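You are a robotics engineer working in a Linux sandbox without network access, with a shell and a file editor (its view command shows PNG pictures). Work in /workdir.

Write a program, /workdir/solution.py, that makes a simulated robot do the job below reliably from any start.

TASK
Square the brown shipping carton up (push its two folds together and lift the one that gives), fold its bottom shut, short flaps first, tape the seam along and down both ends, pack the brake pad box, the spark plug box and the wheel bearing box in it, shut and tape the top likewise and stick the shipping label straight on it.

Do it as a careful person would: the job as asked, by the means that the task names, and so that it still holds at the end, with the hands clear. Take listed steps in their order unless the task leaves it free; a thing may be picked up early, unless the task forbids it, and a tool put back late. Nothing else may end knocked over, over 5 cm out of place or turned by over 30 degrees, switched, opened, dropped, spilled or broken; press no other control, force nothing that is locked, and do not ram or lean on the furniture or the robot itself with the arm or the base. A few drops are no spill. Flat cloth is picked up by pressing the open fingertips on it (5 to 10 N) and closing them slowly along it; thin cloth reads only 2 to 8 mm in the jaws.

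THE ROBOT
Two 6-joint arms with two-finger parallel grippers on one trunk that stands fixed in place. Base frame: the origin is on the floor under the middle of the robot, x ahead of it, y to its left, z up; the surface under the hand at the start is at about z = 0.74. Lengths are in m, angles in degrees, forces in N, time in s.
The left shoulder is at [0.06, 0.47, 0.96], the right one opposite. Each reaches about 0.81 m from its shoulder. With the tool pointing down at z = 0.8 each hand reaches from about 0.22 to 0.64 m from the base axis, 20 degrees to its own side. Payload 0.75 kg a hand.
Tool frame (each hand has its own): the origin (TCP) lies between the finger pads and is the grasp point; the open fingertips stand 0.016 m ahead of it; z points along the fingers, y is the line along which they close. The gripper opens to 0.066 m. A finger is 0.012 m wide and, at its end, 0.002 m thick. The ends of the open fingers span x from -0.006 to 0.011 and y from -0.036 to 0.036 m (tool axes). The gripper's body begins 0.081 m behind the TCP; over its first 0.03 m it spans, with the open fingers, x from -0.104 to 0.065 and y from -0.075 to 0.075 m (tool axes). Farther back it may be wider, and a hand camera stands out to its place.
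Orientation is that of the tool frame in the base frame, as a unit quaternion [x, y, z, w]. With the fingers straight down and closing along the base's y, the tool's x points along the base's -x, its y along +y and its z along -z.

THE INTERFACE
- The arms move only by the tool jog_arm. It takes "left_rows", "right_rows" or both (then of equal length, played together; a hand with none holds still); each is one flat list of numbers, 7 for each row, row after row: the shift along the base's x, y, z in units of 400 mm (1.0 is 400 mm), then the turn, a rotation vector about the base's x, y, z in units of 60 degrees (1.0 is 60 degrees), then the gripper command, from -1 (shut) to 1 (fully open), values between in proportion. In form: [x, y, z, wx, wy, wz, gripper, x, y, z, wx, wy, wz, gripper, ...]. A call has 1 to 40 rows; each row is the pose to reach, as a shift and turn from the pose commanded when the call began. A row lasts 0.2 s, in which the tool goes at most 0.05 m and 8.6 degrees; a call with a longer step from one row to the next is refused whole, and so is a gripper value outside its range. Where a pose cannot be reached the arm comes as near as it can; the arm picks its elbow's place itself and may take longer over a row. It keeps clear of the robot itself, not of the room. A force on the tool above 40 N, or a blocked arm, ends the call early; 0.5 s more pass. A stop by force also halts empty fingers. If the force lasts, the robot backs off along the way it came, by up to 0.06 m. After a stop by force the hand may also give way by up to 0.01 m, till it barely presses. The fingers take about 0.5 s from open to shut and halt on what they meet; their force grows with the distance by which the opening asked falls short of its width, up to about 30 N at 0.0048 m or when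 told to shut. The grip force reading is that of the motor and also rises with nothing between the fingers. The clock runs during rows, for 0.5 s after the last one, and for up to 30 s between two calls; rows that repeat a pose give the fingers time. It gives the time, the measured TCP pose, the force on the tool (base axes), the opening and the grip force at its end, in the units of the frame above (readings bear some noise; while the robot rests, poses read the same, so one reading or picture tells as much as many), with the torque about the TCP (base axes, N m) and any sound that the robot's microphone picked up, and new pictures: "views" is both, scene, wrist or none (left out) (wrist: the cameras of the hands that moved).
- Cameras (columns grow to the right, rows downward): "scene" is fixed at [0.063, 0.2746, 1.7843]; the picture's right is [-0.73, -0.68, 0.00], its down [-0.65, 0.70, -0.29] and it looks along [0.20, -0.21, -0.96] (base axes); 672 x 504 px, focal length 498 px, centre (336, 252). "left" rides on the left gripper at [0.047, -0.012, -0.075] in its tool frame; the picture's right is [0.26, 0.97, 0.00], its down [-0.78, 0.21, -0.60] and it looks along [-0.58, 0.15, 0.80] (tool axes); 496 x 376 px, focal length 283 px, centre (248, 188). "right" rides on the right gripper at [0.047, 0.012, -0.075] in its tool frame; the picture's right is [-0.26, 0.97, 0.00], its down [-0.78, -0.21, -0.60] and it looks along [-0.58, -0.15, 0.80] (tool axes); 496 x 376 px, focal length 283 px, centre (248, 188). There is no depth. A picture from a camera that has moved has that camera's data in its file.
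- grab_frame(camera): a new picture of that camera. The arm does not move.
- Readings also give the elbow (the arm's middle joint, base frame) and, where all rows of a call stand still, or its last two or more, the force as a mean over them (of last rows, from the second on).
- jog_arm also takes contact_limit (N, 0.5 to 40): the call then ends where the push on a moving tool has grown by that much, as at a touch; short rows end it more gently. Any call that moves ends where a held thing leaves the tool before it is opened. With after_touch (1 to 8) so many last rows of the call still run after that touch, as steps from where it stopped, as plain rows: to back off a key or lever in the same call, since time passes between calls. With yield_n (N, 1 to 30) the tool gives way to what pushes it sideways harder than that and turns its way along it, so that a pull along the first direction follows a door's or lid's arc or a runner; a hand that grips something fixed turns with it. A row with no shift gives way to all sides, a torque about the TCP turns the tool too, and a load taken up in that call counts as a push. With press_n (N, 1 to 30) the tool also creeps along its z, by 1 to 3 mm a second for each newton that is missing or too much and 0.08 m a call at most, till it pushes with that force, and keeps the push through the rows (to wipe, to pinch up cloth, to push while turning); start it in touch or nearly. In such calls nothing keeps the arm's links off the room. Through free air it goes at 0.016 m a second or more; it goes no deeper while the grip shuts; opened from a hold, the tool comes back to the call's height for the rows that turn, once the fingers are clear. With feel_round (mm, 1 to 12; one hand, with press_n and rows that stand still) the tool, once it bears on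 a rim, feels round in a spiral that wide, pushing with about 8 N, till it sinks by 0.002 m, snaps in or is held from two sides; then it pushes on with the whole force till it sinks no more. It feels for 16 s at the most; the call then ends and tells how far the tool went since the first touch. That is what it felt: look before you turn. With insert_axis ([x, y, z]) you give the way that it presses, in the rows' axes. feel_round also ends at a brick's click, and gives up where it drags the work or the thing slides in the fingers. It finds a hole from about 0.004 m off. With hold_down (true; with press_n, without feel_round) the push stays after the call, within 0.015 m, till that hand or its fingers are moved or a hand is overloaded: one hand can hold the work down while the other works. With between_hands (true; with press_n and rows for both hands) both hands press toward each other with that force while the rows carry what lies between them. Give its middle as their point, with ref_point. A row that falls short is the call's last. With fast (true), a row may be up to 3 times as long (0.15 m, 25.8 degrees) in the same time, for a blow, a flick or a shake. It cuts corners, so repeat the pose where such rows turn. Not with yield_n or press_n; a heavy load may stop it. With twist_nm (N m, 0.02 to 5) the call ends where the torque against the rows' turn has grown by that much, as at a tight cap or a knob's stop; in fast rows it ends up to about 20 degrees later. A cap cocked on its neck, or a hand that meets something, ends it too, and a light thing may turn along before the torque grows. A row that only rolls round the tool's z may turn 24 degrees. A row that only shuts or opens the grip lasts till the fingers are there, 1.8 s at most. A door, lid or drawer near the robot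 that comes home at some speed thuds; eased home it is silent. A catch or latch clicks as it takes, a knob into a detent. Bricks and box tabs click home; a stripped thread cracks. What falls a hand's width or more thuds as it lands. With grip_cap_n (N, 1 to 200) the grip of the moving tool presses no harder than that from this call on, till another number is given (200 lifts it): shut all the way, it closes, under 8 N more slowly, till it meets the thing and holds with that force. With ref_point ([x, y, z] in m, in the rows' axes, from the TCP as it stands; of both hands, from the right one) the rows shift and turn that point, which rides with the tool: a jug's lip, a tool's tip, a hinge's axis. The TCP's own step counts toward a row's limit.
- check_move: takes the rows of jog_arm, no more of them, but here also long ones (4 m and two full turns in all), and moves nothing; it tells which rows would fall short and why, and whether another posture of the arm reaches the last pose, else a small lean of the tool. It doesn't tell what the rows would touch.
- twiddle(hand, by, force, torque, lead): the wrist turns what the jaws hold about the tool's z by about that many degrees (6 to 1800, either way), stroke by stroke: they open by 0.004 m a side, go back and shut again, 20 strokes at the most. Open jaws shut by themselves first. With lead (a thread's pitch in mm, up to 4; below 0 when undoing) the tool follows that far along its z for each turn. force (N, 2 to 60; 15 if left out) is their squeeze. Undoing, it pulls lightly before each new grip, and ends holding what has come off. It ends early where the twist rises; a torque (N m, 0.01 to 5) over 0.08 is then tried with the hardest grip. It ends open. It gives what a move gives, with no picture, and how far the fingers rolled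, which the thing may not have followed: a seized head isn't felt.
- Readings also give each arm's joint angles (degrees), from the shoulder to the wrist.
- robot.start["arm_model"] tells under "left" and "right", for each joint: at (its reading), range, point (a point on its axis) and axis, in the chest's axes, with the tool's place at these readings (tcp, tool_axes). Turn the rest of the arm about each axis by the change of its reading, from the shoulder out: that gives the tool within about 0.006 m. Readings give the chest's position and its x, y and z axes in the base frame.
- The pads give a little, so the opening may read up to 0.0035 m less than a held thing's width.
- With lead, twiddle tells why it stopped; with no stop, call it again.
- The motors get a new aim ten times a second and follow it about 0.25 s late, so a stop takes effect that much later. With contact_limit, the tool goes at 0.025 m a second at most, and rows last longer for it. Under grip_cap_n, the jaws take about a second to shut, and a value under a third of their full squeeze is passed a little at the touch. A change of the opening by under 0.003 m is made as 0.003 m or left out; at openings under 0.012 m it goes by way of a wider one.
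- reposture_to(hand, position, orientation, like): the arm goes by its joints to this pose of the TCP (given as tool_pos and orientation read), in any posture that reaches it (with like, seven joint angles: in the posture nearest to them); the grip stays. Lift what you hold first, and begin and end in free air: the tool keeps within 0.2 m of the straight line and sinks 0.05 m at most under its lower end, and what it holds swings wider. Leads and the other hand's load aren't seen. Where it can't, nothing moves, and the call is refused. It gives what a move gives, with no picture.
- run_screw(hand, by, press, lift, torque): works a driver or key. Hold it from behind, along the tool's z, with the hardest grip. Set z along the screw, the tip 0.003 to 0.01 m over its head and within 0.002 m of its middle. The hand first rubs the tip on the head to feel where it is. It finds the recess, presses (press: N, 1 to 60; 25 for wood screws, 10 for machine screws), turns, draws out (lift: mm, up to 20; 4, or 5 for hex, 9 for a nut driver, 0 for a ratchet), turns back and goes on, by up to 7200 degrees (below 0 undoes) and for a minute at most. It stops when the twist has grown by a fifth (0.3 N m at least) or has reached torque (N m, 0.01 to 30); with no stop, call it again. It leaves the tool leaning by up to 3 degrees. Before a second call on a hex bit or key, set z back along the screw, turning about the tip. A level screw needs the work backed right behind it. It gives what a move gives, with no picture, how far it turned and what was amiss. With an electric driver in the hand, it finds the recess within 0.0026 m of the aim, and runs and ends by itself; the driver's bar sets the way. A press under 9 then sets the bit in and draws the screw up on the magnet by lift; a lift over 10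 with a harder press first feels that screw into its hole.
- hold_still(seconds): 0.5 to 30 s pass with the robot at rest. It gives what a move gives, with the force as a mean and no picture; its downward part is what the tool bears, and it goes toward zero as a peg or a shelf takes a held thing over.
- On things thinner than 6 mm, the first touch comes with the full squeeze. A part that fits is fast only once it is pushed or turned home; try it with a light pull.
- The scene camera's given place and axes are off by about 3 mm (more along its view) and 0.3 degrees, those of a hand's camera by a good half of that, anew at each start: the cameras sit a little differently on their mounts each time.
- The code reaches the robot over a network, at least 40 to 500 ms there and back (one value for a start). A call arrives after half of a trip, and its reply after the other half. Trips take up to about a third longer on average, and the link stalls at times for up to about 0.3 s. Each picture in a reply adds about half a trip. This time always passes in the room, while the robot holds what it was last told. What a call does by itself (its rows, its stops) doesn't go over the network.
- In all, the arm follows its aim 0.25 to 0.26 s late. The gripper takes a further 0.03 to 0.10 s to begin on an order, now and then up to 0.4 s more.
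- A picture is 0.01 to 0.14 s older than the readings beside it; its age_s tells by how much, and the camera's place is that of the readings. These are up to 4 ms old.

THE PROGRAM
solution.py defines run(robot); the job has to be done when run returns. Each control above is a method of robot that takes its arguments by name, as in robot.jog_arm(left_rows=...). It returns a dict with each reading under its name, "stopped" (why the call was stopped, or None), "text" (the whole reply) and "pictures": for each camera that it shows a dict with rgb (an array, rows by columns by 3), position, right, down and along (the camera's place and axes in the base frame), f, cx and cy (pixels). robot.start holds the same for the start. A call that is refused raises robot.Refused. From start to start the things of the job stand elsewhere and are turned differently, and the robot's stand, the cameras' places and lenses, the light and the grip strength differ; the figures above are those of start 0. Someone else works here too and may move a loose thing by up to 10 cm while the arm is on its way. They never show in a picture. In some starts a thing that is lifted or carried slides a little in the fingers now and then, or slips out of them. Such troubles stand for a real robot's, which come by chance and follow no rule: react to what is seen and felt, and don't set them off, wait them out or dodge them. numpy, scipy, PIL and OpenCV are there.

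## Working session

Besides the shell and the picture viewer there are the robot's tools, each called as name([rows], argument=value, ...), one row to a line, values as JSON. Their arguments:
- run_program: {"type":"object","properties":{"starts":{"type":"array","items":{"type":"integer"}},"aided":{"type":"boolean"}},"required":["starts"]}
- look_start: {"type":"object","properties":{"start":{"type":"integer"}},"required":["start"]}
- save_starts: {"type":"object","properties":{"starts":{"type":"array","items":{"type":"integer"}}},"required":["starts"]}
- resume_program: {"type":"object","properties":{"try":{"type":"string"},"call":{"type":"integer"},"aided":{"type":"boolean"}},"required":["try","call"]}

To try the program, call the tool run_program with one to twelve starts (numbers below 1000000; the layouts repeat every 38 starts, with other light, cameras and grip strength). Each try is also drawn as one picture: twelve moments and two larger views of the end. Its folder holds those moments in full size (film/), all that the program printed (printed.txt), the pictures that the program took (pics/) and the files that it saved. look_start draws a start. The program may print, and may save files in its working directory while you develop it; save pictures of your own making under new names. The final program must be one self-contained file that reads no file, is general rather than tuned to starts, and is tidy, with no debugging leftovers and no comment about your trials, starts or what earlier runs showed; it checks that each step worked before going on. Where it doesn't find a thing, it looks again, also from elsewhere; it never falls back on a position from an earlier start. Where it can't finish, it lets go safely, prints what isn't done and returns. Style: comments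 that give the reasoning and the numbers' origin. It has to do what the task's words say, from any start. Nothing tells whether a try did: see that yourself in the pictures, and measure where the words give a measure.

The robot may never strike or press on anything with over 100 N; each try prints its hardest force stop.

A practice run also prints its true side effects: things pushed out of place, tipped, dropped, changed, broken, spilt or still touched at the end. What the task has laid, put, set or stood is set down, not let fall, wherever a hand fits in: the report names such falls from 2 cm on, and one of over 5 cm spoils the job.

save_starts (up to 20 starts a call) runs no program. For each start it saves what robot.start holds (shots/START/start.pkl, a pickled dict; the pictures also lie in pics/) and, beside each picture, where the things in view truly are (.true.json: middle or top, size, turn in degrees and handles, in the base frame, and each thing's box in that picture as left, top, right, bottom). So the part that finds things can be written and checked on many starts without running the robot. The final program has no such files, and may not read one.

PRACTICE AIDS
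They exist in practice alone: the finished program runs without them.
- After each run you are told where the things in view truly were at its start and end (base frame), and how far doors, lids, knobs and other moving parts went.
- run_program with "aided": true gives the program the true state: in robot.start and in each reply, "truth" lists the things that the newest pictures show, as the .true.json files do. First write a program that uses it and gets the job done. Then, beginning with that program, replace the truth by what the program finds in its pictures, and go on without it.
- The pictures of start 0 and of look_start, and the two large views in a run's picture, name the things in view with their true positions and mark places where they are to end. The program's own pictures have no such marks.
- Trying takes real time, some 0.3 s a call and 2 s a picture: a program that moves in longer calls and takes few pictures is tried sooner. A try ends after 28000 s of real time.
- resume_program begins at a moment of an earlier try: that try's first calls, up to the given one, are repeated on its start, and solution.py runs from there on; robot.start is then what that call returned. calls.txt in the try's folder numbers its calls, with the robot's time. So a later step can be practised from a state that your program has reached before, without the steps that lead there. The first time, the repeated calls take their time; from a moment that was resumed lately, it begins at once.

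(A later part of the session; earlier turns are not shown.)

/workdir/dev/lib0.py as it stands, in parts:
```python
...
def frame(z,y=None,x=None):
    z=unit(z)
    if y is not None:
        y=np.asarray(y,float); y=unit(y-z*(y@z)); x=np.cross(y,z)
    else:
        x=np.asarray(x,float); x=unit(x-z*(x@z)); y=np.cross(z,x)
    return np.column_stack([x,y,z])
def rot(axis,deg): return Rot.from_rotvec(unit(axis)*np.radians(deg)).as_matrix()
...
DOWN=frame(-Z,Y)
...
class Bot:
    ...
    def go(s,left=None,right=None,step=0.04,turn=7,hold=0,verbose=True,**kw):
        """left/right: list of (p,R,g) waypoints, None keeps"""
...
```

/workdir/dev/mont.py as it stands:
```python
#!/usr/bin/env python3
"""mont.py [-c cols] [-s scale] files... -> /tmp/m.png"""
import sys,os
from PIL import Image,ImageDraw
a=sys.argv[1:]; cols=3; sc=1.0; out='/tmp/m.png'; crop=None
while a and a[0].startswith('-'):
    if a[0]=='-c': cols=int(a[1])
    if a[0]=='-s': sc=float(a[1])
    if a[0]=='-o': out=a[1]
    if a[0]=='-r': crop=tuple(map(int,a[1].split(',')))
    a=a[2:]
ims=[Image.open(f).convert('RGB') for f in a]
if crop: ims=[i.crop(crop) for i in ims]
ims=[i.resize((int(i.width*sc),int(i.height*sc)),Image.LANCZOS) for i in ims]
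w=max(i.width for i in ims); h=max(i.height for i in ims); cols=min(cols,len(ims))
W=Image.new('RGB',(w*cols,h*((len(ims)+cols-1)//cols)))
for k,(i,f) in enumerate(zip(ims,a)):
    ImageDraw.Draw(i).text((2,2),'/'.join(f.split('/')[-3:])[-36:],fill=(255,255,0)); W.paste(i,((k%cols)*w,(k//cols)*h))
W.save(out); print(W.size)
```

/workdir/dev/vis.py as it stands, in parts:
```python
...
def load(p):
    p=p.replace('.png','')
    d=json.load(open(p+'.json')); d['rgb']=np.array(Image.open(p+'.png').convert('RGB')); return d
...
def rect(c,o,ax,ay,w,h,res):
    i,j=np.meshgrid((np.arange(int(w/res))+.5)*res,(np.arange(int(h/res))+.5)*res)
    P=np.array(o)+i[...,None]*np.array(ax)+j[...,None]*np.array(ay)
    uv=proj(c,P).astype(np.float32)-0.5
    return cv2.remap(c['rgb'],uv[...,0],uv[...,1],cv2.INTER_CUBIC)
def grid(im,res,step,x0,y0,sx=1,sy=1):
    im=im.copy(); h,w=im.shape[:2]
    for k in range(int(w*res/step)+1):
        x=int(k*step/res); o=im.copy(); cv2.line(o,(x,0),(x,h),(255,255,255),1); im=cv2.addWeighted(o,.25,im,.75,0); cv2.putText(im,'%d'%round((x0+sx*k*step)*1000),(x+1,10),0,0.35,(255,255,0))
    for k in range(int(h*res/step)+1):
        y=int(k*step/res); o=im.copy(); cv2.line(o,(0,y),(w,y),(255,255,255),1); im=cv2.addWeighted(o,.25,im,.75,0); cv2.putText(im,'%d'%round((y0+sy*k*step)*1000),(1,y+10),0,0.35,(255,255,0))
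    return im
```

```bash
cd /workdir/runs/004_start14; head -48 printed.txt | cut -c1-170; ls pics | grep png | tr '\n' ' '; cd pics; /workdir/dev/mont.py -c 3 -s 1 002_scene.png 003_scene.png 004_scene.png $(ls *png | tail -3)
```

```text
t=2.6 l cmd [0.3  0.5  1.05] err mm [ 2.1 -1.4  2.6] deg [-0.3 -0.1 -0.1] F [3.6, 0.1, 2.1] w 0.066 g 0.1 q [ -7 -21 113   0  89  -7]
t=2.6 r cmd [ 0.3  -0.4   1.05] err mm [1.4 1.5 8.1] deg [ 1.4  0.2 -0.1] F [4.2, 2.0, 1.9] w 0.066 g 0.0 q [ 16 -20 111   0  90  16]
t=7.0 l cmd [0.25 0.28 1.42] err mm [5.  1.1 1.1] deg [-0.7  1.   0.1] F [-2.2, 1.3, -4.1] w 0.0 g 22.7 q [ -3 -29  85  85  82 -55]
t=9.0 l cmd [0.25 0.28 1.42] err mm [5.5 0.9 1.5] deg [-0.7  0.8  0.3] F [-0.7, 2.2, -2.5] w 0.0656 g 0.0 q [ -2 -29  85  85  82 -55]
t=12.9 l cmd [0.25 0.28 1.42] err mm [5.8 1.1 0.3] deg [0.2 0.6 1.3] F [-0.9, 0.5, -3.6] w 0.0 g 23.8 q [ -2 -29  84  84  82  36]
t=16.5 l cmd [0.35 0.35 1.  ] err mm [0.  2.  4.9] deg [-0.5 -0.7  0. ] F [0.1, 0.0, 2.6] w 0.0 g 23.5 q [ 22  -8 110   0  78  22]
t=19.4 l cmd [0.408 0.26  0.8  ] err mm [-5.   5.9  0.2] deg [0.3 0.1 0.1] F [-4.0, 3.2, 1.9] w 0.0 g 23.5 q [ 31  25 108   0  47  31]
t=19.4 r cmd [ 0.408 -0.22   0.8  ] err mm [-4.  -6.7  5.4] deg [0.6 0.6 0.1] F [-4.1, -2.3, 2.5] w 0.0 g 23.5 q [ 35  28 102   1  50  34]
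t=20.7 l cmd [0.408 0.26  0.78 ] err mm [-2.4  4.6  2.1] deg [ 0.1 -0.3  0.1] F [-1.4, 1.9, 2.2] w 0.0 g 23.7 q [ 31  28 108   0  44  31]
t=20.7 r cmd [ 0.408 -0.22   0.78 ] err mm [-1.6 -4.9  6.8] deg [0.8 0.2 0. ] F [-0.9, -1.2, 2.0] w 0.0 g 23.2 q [ 35  30 102   1  47  34]
t=22.0 l cmd [0.408 0.26  0.77 ] err mm [-2.4  3.9  2.9] deg [ 0.1 -0.3  0.1] F [-0.3, 1.6, 2.7] w 0.0 g 23.5 q [ 31  29 108   0  43  31]
t=22.0 r cmd [ 0.408 -0.22   0.77 ] err mm [-1.  -4.5  7. ] deg [0.9 0.2 0. ] F [0.4, -0.9, 1.5] w 0.0 g 23.7 q [ 35  32 102   1  46  34]
t=23.3 l cmd [0.408 0.26  0.765] err mm [-2.2  3.8  2.7] deg [ 0.1 -0.3  0.1] F [-1.1, 1.2, 1.9] w 0.0 g 23.8 q [ 31  30 108   0  42  31]
t=23.3 r cmd [ 0.408 -0.22   0.765] err mm [-0.4 -4.2  8.3] deg [1. 0. 0.] F [0.3, 0.4, 2.1] w 0.0 g 23.7 q [ 35  32 102   1  45  34]
t=24.6 l cmd [0.408 0.26  0.76 ] err mm [-2.5  3.9  2. ] deg [ 0.2 -0.2  0.1] F [-2.2, 2.6, 2.7] w 0.0 g 23.5 q [ 31  31 108   0  41  31]
t=24.6 r cmd [ 0.408 -0.22   0.76 ] err mm [-0.4 -3.8  8.9] deg [ 1.  -0.1  0. ] F [0.5, 0.2, 2.2] w 0.0 g 23.3 q [ 35  33 102   1  44  34]
t=25.9 l cmd [0.408 0.26  0.755] err mm [-2.2  3.7  2.9] deg [ 0.1 -0.3  0.1] F [-0.8, 2.0, 1.2] w 0.0 g 24.1 q [ 31  31 108   0  40  31]
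t=25.9 r cmd [ 0.408 -0.22   0.755] err mm [-0.8 -4.2  8.6] deg [ 1.  -0.1 -0.1] F [1.0, -0.6, 2.3] w 0.0 g 23.7 q [ 35  33 103   1  44  34]
t=27.1 l cmd [0.408 0.26  0.75 ] err mm [-1.8  3.8  5.5] deg [ 0.1 -0.3  0.1] F [-2.1, 1.9, 7.4] w 0.0 g 23.4 q [ 31  32 108   0  40  31]
t=27.1 r cmd [ 0.408 -0.22   0.75 ] err mm [-1.2 -4.2  8.2] deg [1. 0. 0.] F [0.9, -0.2, 1.3] w 0.0 g 23.2 q [ 35  34 103   1  43  34]
t=28.4 l cmd [0.408 0.26  0.745] err mm [-1.6  3.8 10.4] deg [ 0.1 -0.3  0. ] F [-5.9, 4.3, 18.7] w 0.0 g 24.2 q [ 31  32 108   0  40  31]
t=28.4 r cmd [ 0.408 -0.22   0.745] err mm [-0.9 -4.2 10.9] deg [ 1.   0.  -0.1] F [-1.2, -1.2, 8.1] w 0.0 g 23.5 q [ 35  34 103   1  43  34]
t=29.7 l cmd [0.408 0.26  0.74 ] err mm [-1.4  3.8 15.2] deg [ 0.1 -0.5  0. ] F [-9.0, 7.4, 28.5] w 0.0 g 23.8 q [ 31  32 108   0  40  31]
t=29.7 r cmd [ 0.408 -0.22   0.74 ] err mm [-0.6 -4.2 15.7] deg [ 1.  -0.1 -0.1] F [-4.4, -3.5, 16.7] w 0.0 g 23.2 q [ 35  34 103   1  42  34]
t=30.9 l cmd [0.408 0.26  0.735] err mm [-1.6  1.2 20.7] deg [-0.1 -0.5 -0. ] F [-1.9, -0.4, 0.4] w 0.0 g 0.0 q [ 31  32 108   0  40  31]
t=30.9 r cmd [ 0.408 -0.22   0.735] err mm [-1.2 -4.2 21.1] deg [0.9 0.  0. ] F [-1.7, -1.3, 1.5] w 0.0 g 23.5 q [ 35  34 103   1  43  34]
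STOPPED stopped in row 3 (left hand): the force on the tool passed its limit at 40 N (the readings are from after the stop); the commanded pose is now the measured one
t=32.2 l cmd [0.408 0.26  0.745] err mm [-0.6  1.6 10.3] deg [ 0.1 -0.3 -0.3] F [-9.3, 6.1, 20.2] w 0.0004 g 1.5 q [ 31  32 108  -1  40  31]
t=32.2 r cmd [ 0.408 -0.22   0.745] err mm [-0.6 -4.1 10.6] deg [-0.2  0.  -0.1] F [-14.3, -10.7, 24.6] w 0.0 g 23.3 q [ 35  34 102   1  43  34]
t=33.5 l cmd [0.408 0.26  0.755] err mm [-1.1  1.9  0.6] deg [ 0.3 -0.1 -0.3] F [-2.9, 2.3, 4.5] w 0.0 g 0.0 q [ 31  32 108  -1  40  31]
t=33.5 r cmd [ 0.408 -0.22   0.755] err mm [ 0.4 -1.7  1.5] deg [ 0.1 -0.1 -0.5] F [-3.1, -2.2, 1.1] w 0.0 g 23.3 q [ 35  34 102   1  43  35]
t=34.7 l cmd [0.408 0.26  0.76 ] err mm [-2.5  2.8 -4.2] deg [ 0.7  0.3 -0.3] F [-0.2, 1.1, -2.0] w 0.0 g 0.1 q [ 31  32 108  -1  41  31]
t=34.7 r cmd [ 0.408 -0.22   0.76 ] err mm [-1.3 -2.6 -3.3] deg [-0.2  0.5 -0.5] F [-2.5, -2.2, -1.6] w 0.0 g 23.8 q [ 35  34 102   1  44  34]
t=36.0 l cmd [0.408 0.26  0.755] err mm [-1.3  2.1  0.8] deg [ 0.3 -0.  -0.2] F [-1.7, 1.1, 1.4] w 0.0 g 0.0 q [ 31  32 108  -1  40  31]
t=36.0 r cmd [ 0.408 -0.22   0.755] err mm [ 0.3 -1.7  1.4] deg [ 0.1 -0.1 -0.3] F [-3.0, -3.2, 2.0] w 0.0 g 24.0 q [ 35  34 102   1  43  34]
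t=37.5 l cmd [0.408 0.253 0.755] err mm [0.4 5.1 0.9] deg [ 0.2 -0.1  0.1] F [-5.3, 3.6, 2.5] w 0.0 g 0.0 q [ 32  32 107  -1  40  32]
t=37.5 r cmd [ 0.408 -0.213  0.755] err mm [ 0.7 -2.3  1.5] deg [ 0.2 -0.2 -0. ] F [-4.8, -2.8, 1.4] w 0.0 g 23.8 q [ 36  35 101   1  43  35]
[(' right wall', [0.408, -0.1, 0.745], 2.0), (' left wall', [0.408, 0.14, 0.749], 2.0), (' back wall', [0.408, -0.065, 0.752], 178.0)]
t=39.0 l cmd [0.408 0.246 0.755] err mm [0.5 5.1 1.4] deg [ 0.3 -0.1  0.1] F [-4.2, 2.8, 0.9] w 0.0 g 0.1 q [ 32  32 106  -1  41  33]
t=39.0 r cmd [ 0.408 -0.206  0.755] err mm [ 1.1 -3.   0.9] deg [ 0.1  0.  -0.1] F [-3.9, -3.9, 2.3] w 0.0 g 23.2 q [ 36  36 100   1  44  36]
[(' right wall', [0.408, -0.1, 0.745], 2.0), (' left wall', [0.408, 0.14, 0.749], 2.0), (' back wall', [0.408, -0.065, 0.752], 178.0)]
t=40.7 l cmd [0.408 0.239 0.755] err mm [-0.3  5.6  0.7] deg [ 0.3 -0.1  0.1] F [-3.8, 3.1, 2.4] w 0.0 g 0.0 q [ 33  33 105  -1  41  34]
t=40.7 r cmd [ 0.408 -0.199  0.755] err mm [ 0.9 -2.6  1. ] deg [ 0.1 -0.1 -0.1] F [-3.6, -3.1, 2.3] w 0.0 g 23.9 q [37 36 99  1 45 36]
[(' right wall', [0.408, -0.1, 0.745], 2.0), (' left wall', [0.408, 0.14, 0.749], 2.0), (' back wall', [0.408, -0.065, 0.752], 178.0)]
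t=42.3 l cmd [0.408 0.232 0.755] err mm [0.2 5.  1.1] deg [ 0.3 -0.2  0.1] F [-3.2, 4.3, 1.8] w 0.0 g 0.0 q [ 34  34 104  -1  42  35]
t=42.3 r cmd [ 0.408 -0.192  0.755] err mm [ 2.9 -6.   0.7] deg [ 0.   0.  -0.3] F [-4.9, -5.6, 4.2] w 0.0 g 23.6 q [38 37 98  1 45 37]
[(' left wall', [0.408, 0.14, 0.749], 2.0), (' right wall', [0.408, -0.1, 0.745], 2.0), (' back wall', [0.408, -0.065, 0.752], 178.0)]
t=43.8 l cmd [0.408 0.225 0.755] err mm [0.4 5.1 1.5] deg [ 0.3 -0.1  0.1] F [-4.2, 3.2, 1.8] w 0.0 g 0.1 q [ 35  34 103  -1  43  35]
000_left.png 000_right.png 000_scene.png 001_scene.png 002_scene.png 003_scene.png 004_scene.png 023_left.png 023_right.png 023_scene.png 025_scene.png 027_scene.png 029_scene.png 031_scene.png 033_scene.png 035_scene.png 037_scene.png 038_left.png 038_right.png 038_scene.png (2016, 1008)
```

View /workdir/runs/004_start14/film.png

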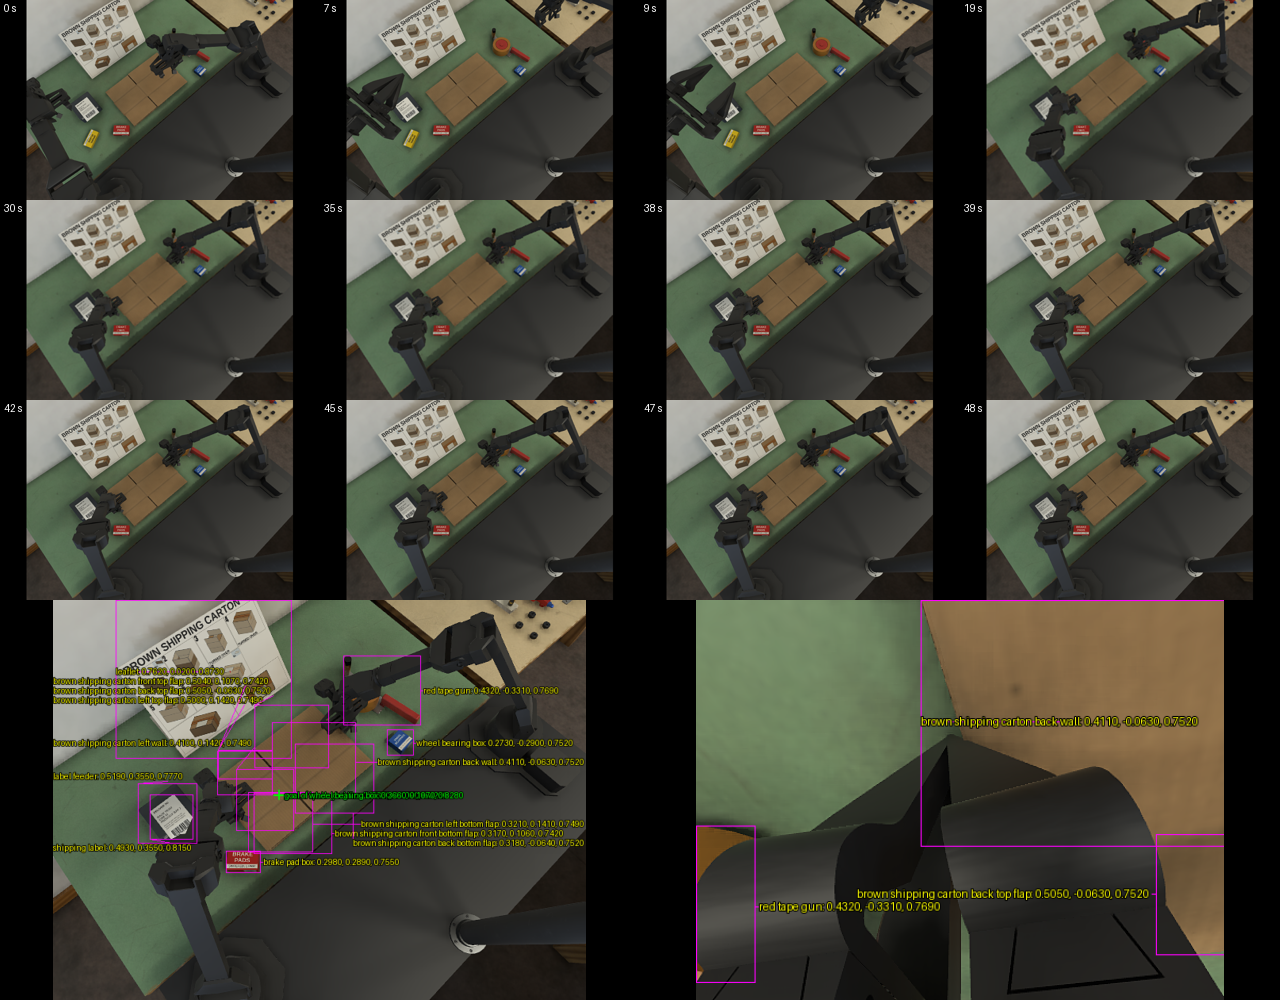

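View /tmp/m.png

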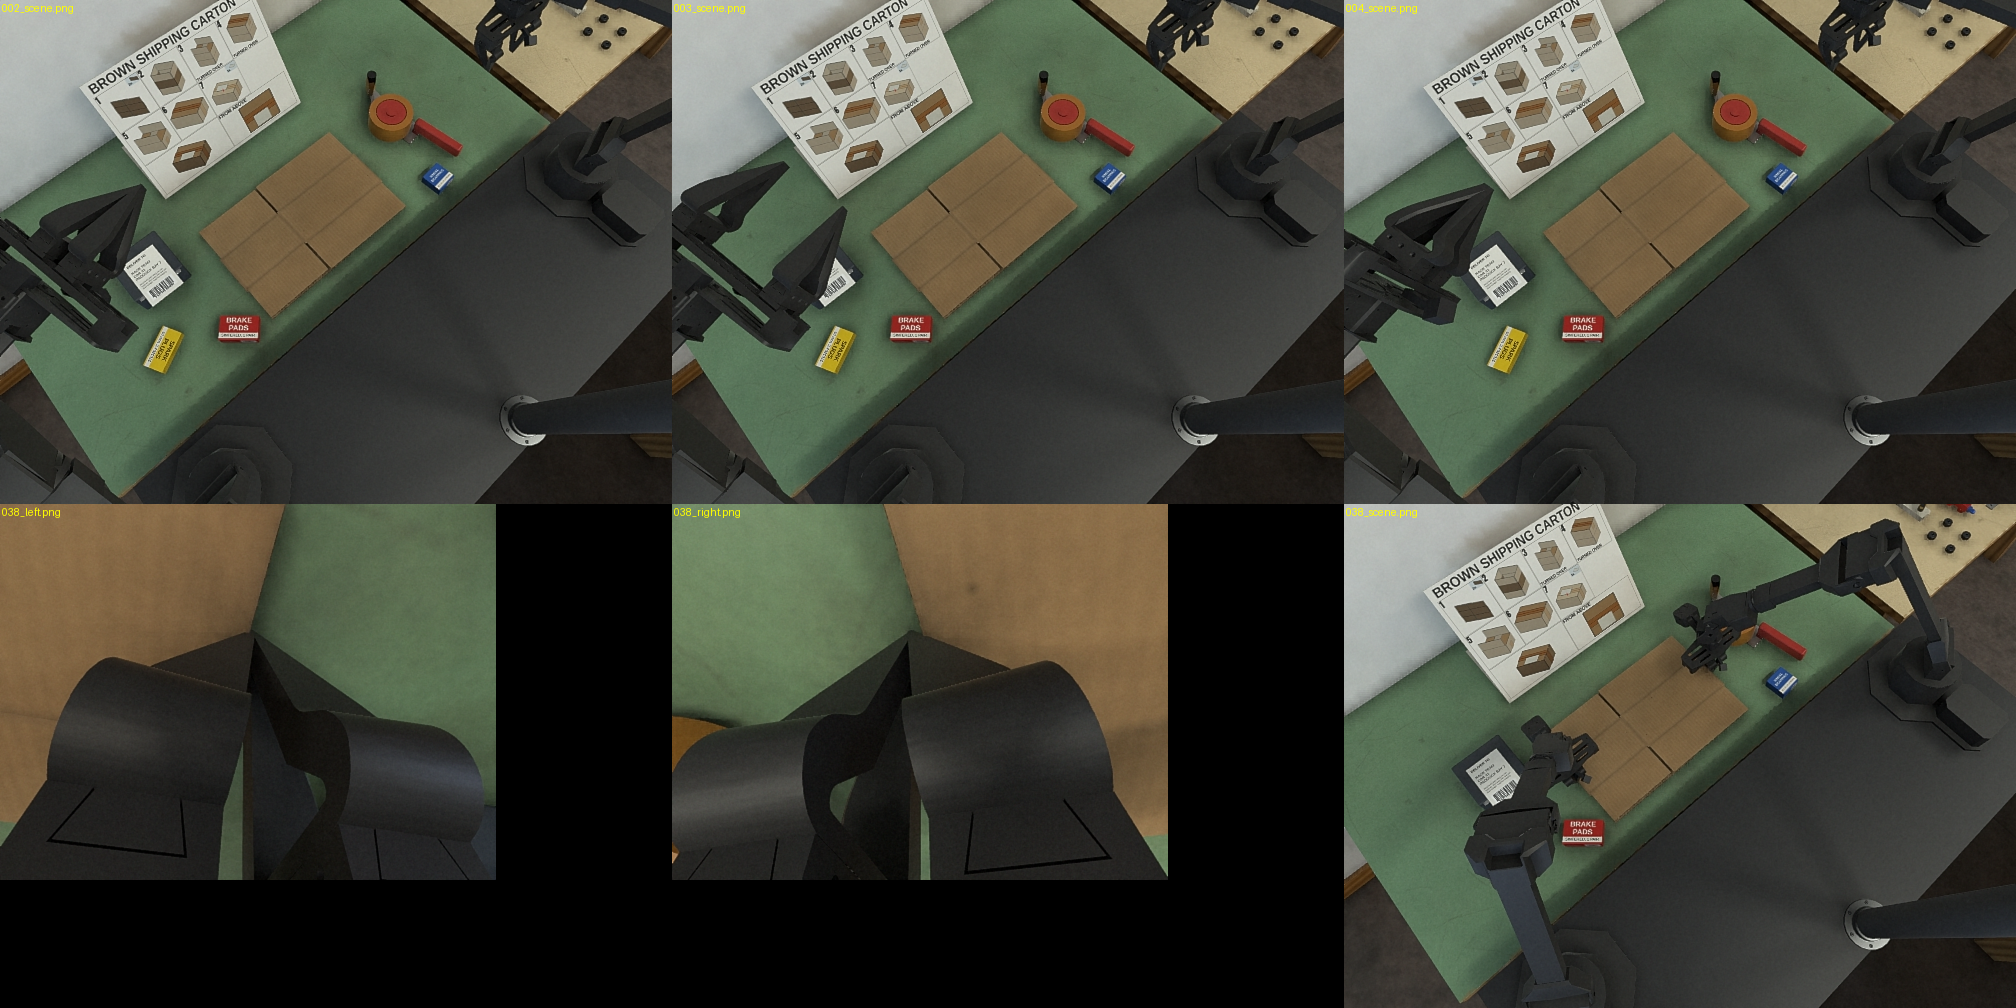

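```bash
cd /workdir/dev
python3 - <<'EOF'
from vis import *
P='/workdir/runs/003_start14/pics/'
a=np.radians(10); ax=np.array([np.cos(a),np.sin(a),0]); ay=np.array([-np.sin(a),np.cos(a),0]); c0=np.array([0.432,-0.331,0])
out=[]
for n in ('004','005'):
    c=load(P+n+'_right.png')
    out.append(grid(rect(c,c0+[0,0,0.795]+0.06*ax+0.04*ay,ax,-ay,0.12,0.12,0.0002),0.0002,0.01,0.06,0.04,1,-1))
c=load(P+'002_right.png')
out.append(grid(rect(c,c0+[0,0,0.784]-0.17*ax+0.07*ay,ax,-ay,0.18,0.18,0.0003),0.0003,0.02,-0.17,0.07,1,-1))
o2=[]
import sys
from lib0 import *
P='/workdir/runs/004_start14/pics/'
R=frame([0.2,-1,0],y=[1,0,0]); p=np.array([0.255,0.281,1.421])
for n,RR in (('002',R),('003',R),('004',R@rot(Z,-90))):
    c=load(P+n+'_scene.png'); 
    ax=RR[:,2]; ay=RR[:,1] if n!='004' else RR[:,0]
    o2.append(grid(rect(c,p-0.15*ax+0.09*ay,ax,-ay,0.18,0.18,0.0003),0.0003,0.02,-0.15,0.09,1,-1))
im=np.vstack([np.hstack([o[:600,:600] for o in out]),np.hstack([o[:600,:600] for o in o2])])
Image.fromarray((255*np.clip(im/220,0,1)**0.7).astype(np.uint8)).save('/tmp/a.png')
EOF
```

```text
(no output)
```

View /tmp/a.png

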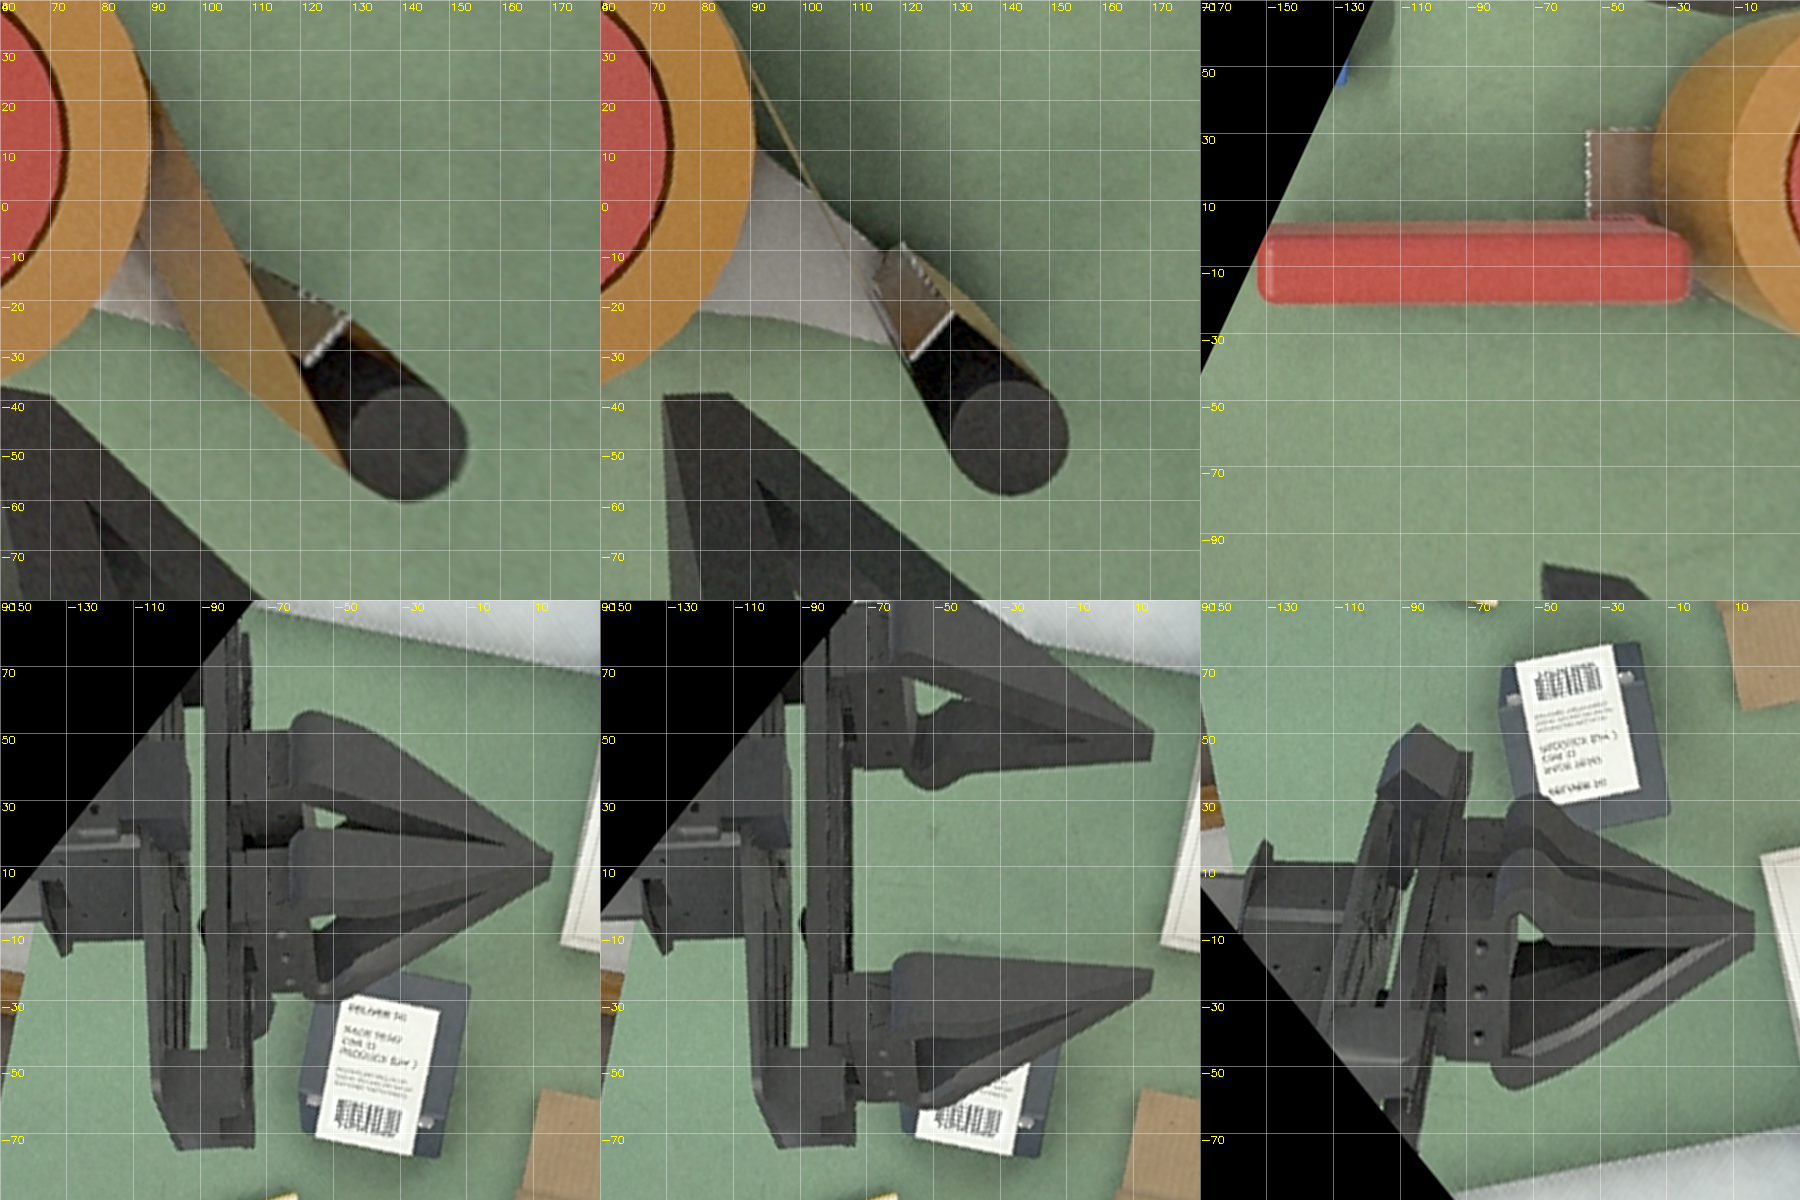

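```bash
cd /workdir/dev
cat >> lib0.py <<'EOF'

SH={'left':np.array([0.06,0.47,0.96]),'right':np.array([0.06,-0.47,0.96])}
L1,L2,L3,OFF=0.3059,0.300,0.1998,11.31
LIM=np.array([[-175,175],[-104,70],[2,178],[-175,175],[-105,126],[-175,175]])
def ik(h,p,R,flip=False):
    w=np.asarray(p,float)-L3*R[:,2]-SH[h]; d=np.linalg.norm(w)
    if d>L1+L2: return None
    q1=np.degrees(np.arctan2(w[1],w[0])); el=np.degrees(np.arctan2(np.hypot(w[0],w[1]),w[2]))
    a=el-np.degrees(np.arccos((L1**2+d*d-L2**2)/(2*L1*d))); f=el+np.degrees(np.arccos((L2**2+d*d-L1**2)/(2*L2*d)))
    q2=a-OFF; M=(rot(Z,q1)@rot(Y,f)).T@R
    q6=np.degrees(np.arccos(np.clip(M[2,2],-1,1))); q5=np.degrees(np.arctan2(M[1,2],M[0,2])); q7=np.degrees(np.arctan2(M[2,1],-M[2,0]))
    if flip: q6=-q6; q5=(q5+360)%360-180; q7=(q7+360)%360-180
    s=1 if h=='right' else -1
    return np.array([s*q1,q2,f-q2,s*q5,q6,s*q7])
def tilt(az,lean,roll=0):
    """tool pointing toward azimuth az, lean degrees off straight down; roll 0: camera below"""
    return rot(Z,az)@rot(Y,-lean)@DOWN@rot(Z,roll)
def tip(p,R,d=0.0155): return (np.asarray(p,float)-d*R[:,2],R)
def state(robot,cam='scene',names=None):
    r=robot.grab_frame(camera=cam); o=[]
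    for t in r.get('truth',[]):
        n=t['name'].replace('brown shipping carton','C').replace(' flap','').replace('bottom','bot')
        if 'now' in t: o.append(f"{n[2:]}={t['now']:.0f}")
        elif n=='C' or (names and any(k in n for k in names)): o.append(f"{n}{t.get('centre',t.get('top'))} yaw{t.get('yaw')} tilt{t.get('tilt')}")
    print('   ','; '.join(sorted(o))); return r
def quiet_end():
    print('\n'*3+' '*3000)
EOF
cat > e3.py <<'EOF'
def run(robot):
    b=Bot(robot)
    cx,cy=0.408,0.105
    RL=tilt(-90,25,-90); RR=tilt(90,40,90)
    print(ik('left',*tip([cx,cy+.12,0.742],RL)),ik('right',*tip([cx,cy-.29,0.742],RR)))
    b.go(left=tip([cx,cy+0.145,0.86],RL)+(-1,),right=tip([cx,cy-0.31,0.86],RR)+(-1,))
    b.go(left=tip([cx,cy+0.14,0.738],RL),right=tip([cx,cy-0.305,0.735],RR),step=0.02,hold=2)
    b.go(left=tip([cx,cy+0.11,0.740],RL),right=tip([cx,cy-0.272,0.738],RR),step=0.01,hold=2,views='wrist')
    hy=cy-0.12
    for a in (5,10,20,35,50,70,90,100,110,100,90,80,70,60):
        r=0.152; t=np.radians(a)
        b.go(right=tip([cx,hy-r*np.cos(t),0.74+r*np.sin(t)],RR),step=0.015)
        state(robot)
    quiet_end()
EOF
cat lib0.py e3.py > ../solution.py
```

```text
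(no output)
```

run_program(starts=[14], aided=true)

```text
start 14: the program ran to its end; ended at 27 s after 31 calls; force stops 2, the hardest at 43 N; side effects: none; picture: runs/005_start14/film.png
truly, at the start (base frame, m): brown shipping carton middle [0.408, 0.105, 0.742], turned -90.0 degrees; brake pad box middle [0.298, 0.289, 0.755], turned -132.0 degrees; brown shipping carton inside top [0.363, 0.105, 0.828], turned -90.0 degrees; spark plug box middle [0.37, 0.435, 0.752], turned 118.0 degrees; wheel bearing box middle [0.273, -0.29, 0.752], turned -84.0 degrees; shipping label middle [0.493, 0.355, 0.815], turned -90.0 degrees; brown shipping carton back bottom flap middle [0.314, -0.065, 0.752], turned to 0.0 degrees (shut 90.0, open 0.0); label feeder middle [0.519, 0.355, 0.777], turned -90.0 degrees; brown shipping carton back wall middle [0.408, -0.065, 0.752], turned to 178.0 degrees (shut 90.0, open 0.0); brown shipping carton front bottom flap middle [0.314, 0.105, 0.742], turned to 0.0 degrees (shut 90.0, open 0.0); brown shipping carton left bottom flap middle [0.318, 0.14, 0.749], turned to 0.0 degrees (shut 90.0, open 0.0); brown shipping carton left wall middle [0.408, 0.14, 0.749], turned to 2.0 degrees (shut 90.0, open 0.0); brown shipping carton back top flap middle [0.502, -0.065, 0.752], turned to 0.0 degrees (shut 90.0, open 0.0); brown shipping carton front top flap middle [0.502, 0.105, 0.742], turned to 0.0 degrees (shut 90.0, open 0.0); brown shipping carton left top flap middle [0.498, 0.14, 0.749], turned to 0.0 degrees (shut 90.0, open 0.0); red tape gun middle [0.432, -0.331, 0.769], turned 10.0 degrees
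truly, at the end (base frame, m): brown shipping carton middle [0.408, 0.105, 0.742], turned -90.0 degrees; brake pad box middle [0.298, 0.289, 0.755], turned -132.0 degrees; brown shipping carton inside top [0.363, 0.105, 0.828], turned -90.0 degrees; spark plug box middle [0.37, 0.435, 0.752], turned 118.0 degrees; wheel bearing box middle [0.273, -0.29, 0.752], turned -84.0 degrees; shipping label middle [0.493, 0.355, 0.815], turned -90.0 degrees; brown shipping carton left wall middle [0.408, 0.14, 0.749], turned to 2.0 degrees (shut 90.0, open 0.0); brown shipping carton left top flap middle [0.498, 0.14, 0.749], turned to 0.0 degrees (shut 90.0, open 0.0); brown shipping carton back wall middle [0.408, -0.065, 0.752], turned to 178.0 degrees (shut 90.0, open 0.0); brown shipping carton left bottom flap middle [0.318, 0.14, 0.749], turned to 0.0 degrees (shut 90.0, open 0.0); brown shipping carton front top flap middle [0.502, 0.105, 0.742], turned to 0.0 degrees (shut 90.0, open 0.0); brown shipping carton back bottom flap middle [0.314, -0.065, 0.752], turned to 0.0 degrees (shut 90.0, open 0.0); brown shipping carton back top flap middle [0.502, -0.065, 0.752], turned to 0.0 degrees (shut 90.0, open 0.0); brown shipping carton front bottom flap middle [0.314, 0.105, 0.742], turned to 0.0 degrees (shut 90.0, open 0.0); label feeder middle [0.519, 0.355, 0.777], turned -90.0 degrees; red tape gun middle [0.442, -0.297, 0.769], turned 9.0 degrees
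truly, parts that move: brown shipping carton back bottom flap turns from 90 (shut) to 0 (open) degrees: 0 at the start, 0 to 0 on the way, 0 at the end; brown shipping carton back wall turns from 90 (shut) to 0 (open) degrees: 178 at the start, 178 to 178 on the way, 178 at the end; brown shipping carton front bottom flap turns from 90 (shut) to 0 (open) degrees: 0 at the start, 0 to 0 on the way, 0 at the end; brown shipping carton left bottom flap turns from 90 (shut) to 0 (open) degrees: 0 at the start, 0 to 0 on the way, 0 at the end; brown shipping carton left wall turns from 90 (shut) to 0 (open) degrees: 2 at the start, 2 to 2 on the way, 2 at the end; brown shipping carton back top flap turns from 90 (shut) to 0 (open) degrees: 0 at the start, 0 to 0 on the way, 0 at the end; brown shipping carton front top flap turns from 90 (shut) to 0 (open) degrees: 0 at the start, 0 to 0 on the way, 0 at the end; brown shipping carton left top flap turns from 90 (shut) to 0 (open) degrees: 0 at the start, 0 to 0 on the way, 0 at the end
```

```bash
cd /workdir/runs/005_start14; head -12 printed.txt | cut -c1-170; cd pics; /workdir/dev/mont.py -c 3 -s 1 003_left.png 003_right.png 005_scene.png
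```

```text
[ 23.87218337  31.80770948 113.33183167  45.65803549  32.70893805
 -14.70109365] [ 22.84505263  36.378802   113.31011209  73.88218088  38.06849451
 -41.03550298]
t=2.4 l cmd [0.408 0.257 0.874] err mm [0.4 2.9 4. ] deg [ 0.3 -0.5  0.8] F [0.2, 0.6, 2.9] w 0.0 g 22.9 q [ 20  13 113  31  48   1]
t=2.4 r cmd [ 0.408 -0.215  0.872] err mm [-1.4 -1.   8.4] deg [ 0.7 -0.4 -0.4] F [1.0, 1.2, 2.4] w 0.0 g 23.3 q [ 20  16 115  56  48 -19]
t=4.7 l cmd [0.408 0.252 0.752] err mm [-1.7  3.9  9.2] deg [ 0.6 -0.1  0.4] F [1.7, -0.7, -4.8] w 0.0 g 23.4 q [ 21  30 116  45  33 -17]
t=4.7 r cmd [ 0.408 -0.21   0.747] err mm [16.5  3.7 45. ] deg [ 3.2 -4.5 -0.7] F [3.2, 1.7, 3.0] w 0.0 g 0.3 q [ 20  31 115  76  40 -45]
STOPPED stopped in row 9 (right hand): the force on the tool passed its limit at 43 N (the readings are from after the stop); the commanded pose is now the measured one
t=6.8 l cmd [0.408 0.222 0.754] err mm [1.6 5.7 7.4] deg [ 0.  -0.5  0.3] F [2.7, -2.0, -1.0] w 0.0 g 23.6 q [ 24  31 113  45  33 -13]
t=6.8 r cmd [ 0.408 -0.177  0.75 ] err mm [24.5 -4.1 40.1] deg [ 2.1 -4.8 -1.1] F [3.0, 1.1, 3.0] w 0.0 g 0.1 q [ 23  33 111  74  38 -40]
STOPPED stopped in row 7 (right hand): the force on the tool passed its limit at 40 N (the readings are from after the stop); the commanded pose is now the measured one
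t=8.2 r cmd [ 0.408 -0.176  0.765] err mm [20.9 -3.9 23. ] deg [ 1.4 -4.3 -0.5] F [3.1, -1.8, 21.8] w 0.0 g 0.0 q [ 24  33 111  73  37 -38]Traceback (most recent call last):
  File "/workdir/dev/mont.py", line 12, in <module>
    ims=[Image.open(f).convert('RGB') for f in a]
         ~~~~~~~~~~^^^
    fp = builtins.open(filename, "rb")
FileNotFoundError: [Errno 2] No such file or directory: '005_scene.png'
```

View /tmp/m.png

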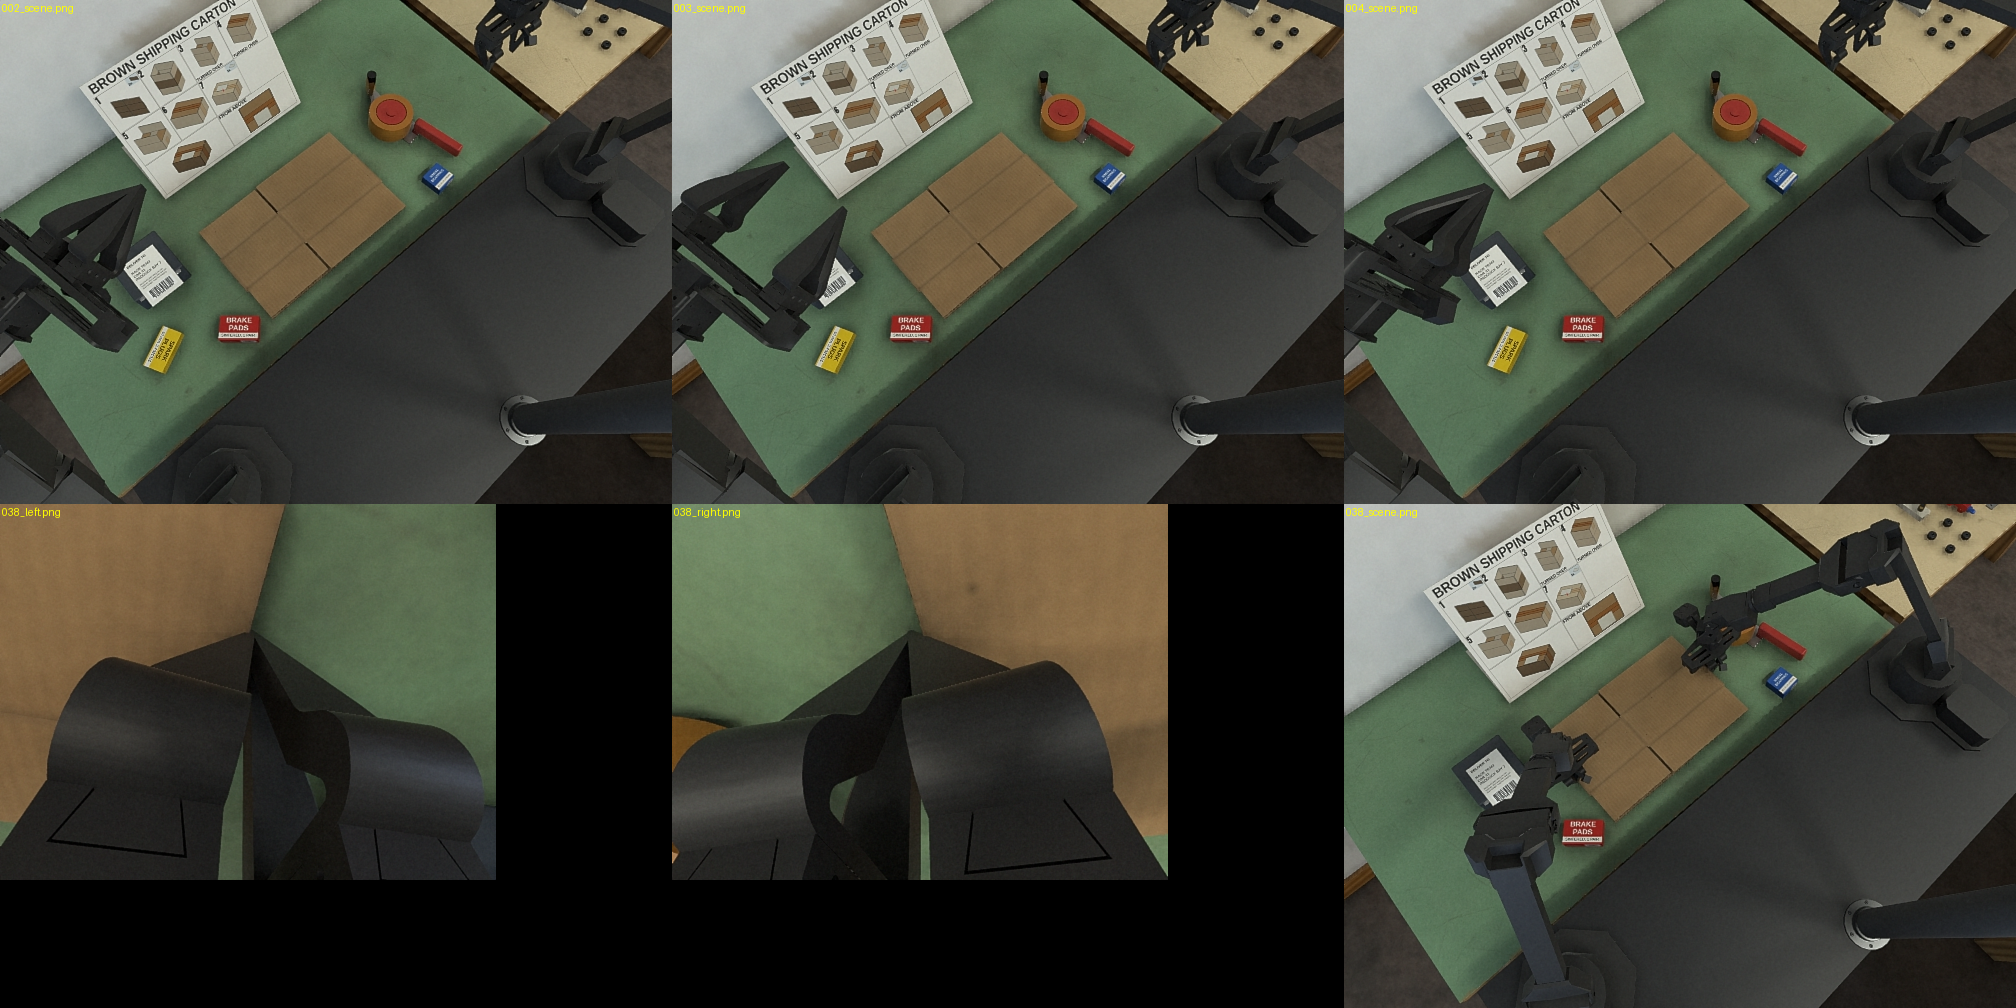

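```bash
cd /workdir/dev; sed -i 's|^ims=\[Image.open|if os.path.exists(out): os.remove(out)\nims=[Image.open|' mont.py
cat >> lib0.py <<'EOF'
def at(p,R,off): return (np.asarray(p,float)-R@np.asarray(off,float),R)
EOF
cat > e3.py <<'EOF'
def run(robot):
    b=Bot(robot)
    cx,cy=0.408,0.105
    RL=tilt(-90,25,-90); RR=tilt(90,20,90)
    s=np.sign(RR[2,1]); off=[0,-s*0.033,0.0155]
    b.go(left=tip([cx,cy+0.145,0.86],RL)+(-1,),right=at([cx,cy-0.305,0.86],RR,off)+(1,))
    b.go(left=tip([cx,cy+0.14,0.735],RL),right=at([cx,cy-0.305,0.733],RR,off),step=0.02,hold=2)
    b.go(left=tip([cx,cy+0.11,0.737],RL),right=at([cx,cy-0.272,0.736],RR,off),step=0.01,hold=2,views='wrist')
    hy=cy-0.12
    for a,l in ((5,20),(10,20),(20,20),(35,20),(50,25),(70,30),(90,40),(100,45),(110,50),(100,45),(90,40),(80,40),(70,40),(60,40)):
        r=0.154; t=np.radians(a)
        b.go(right=at([cx,hy-r*np.cos(t),0.74+r*np.sin(t)],tilt(90,l,90),off),step=0.015)
        state(robot)
    quiet_end()
EOF
cat lib0.py e3.py > ../solution.py
```

```text
(no output)
```

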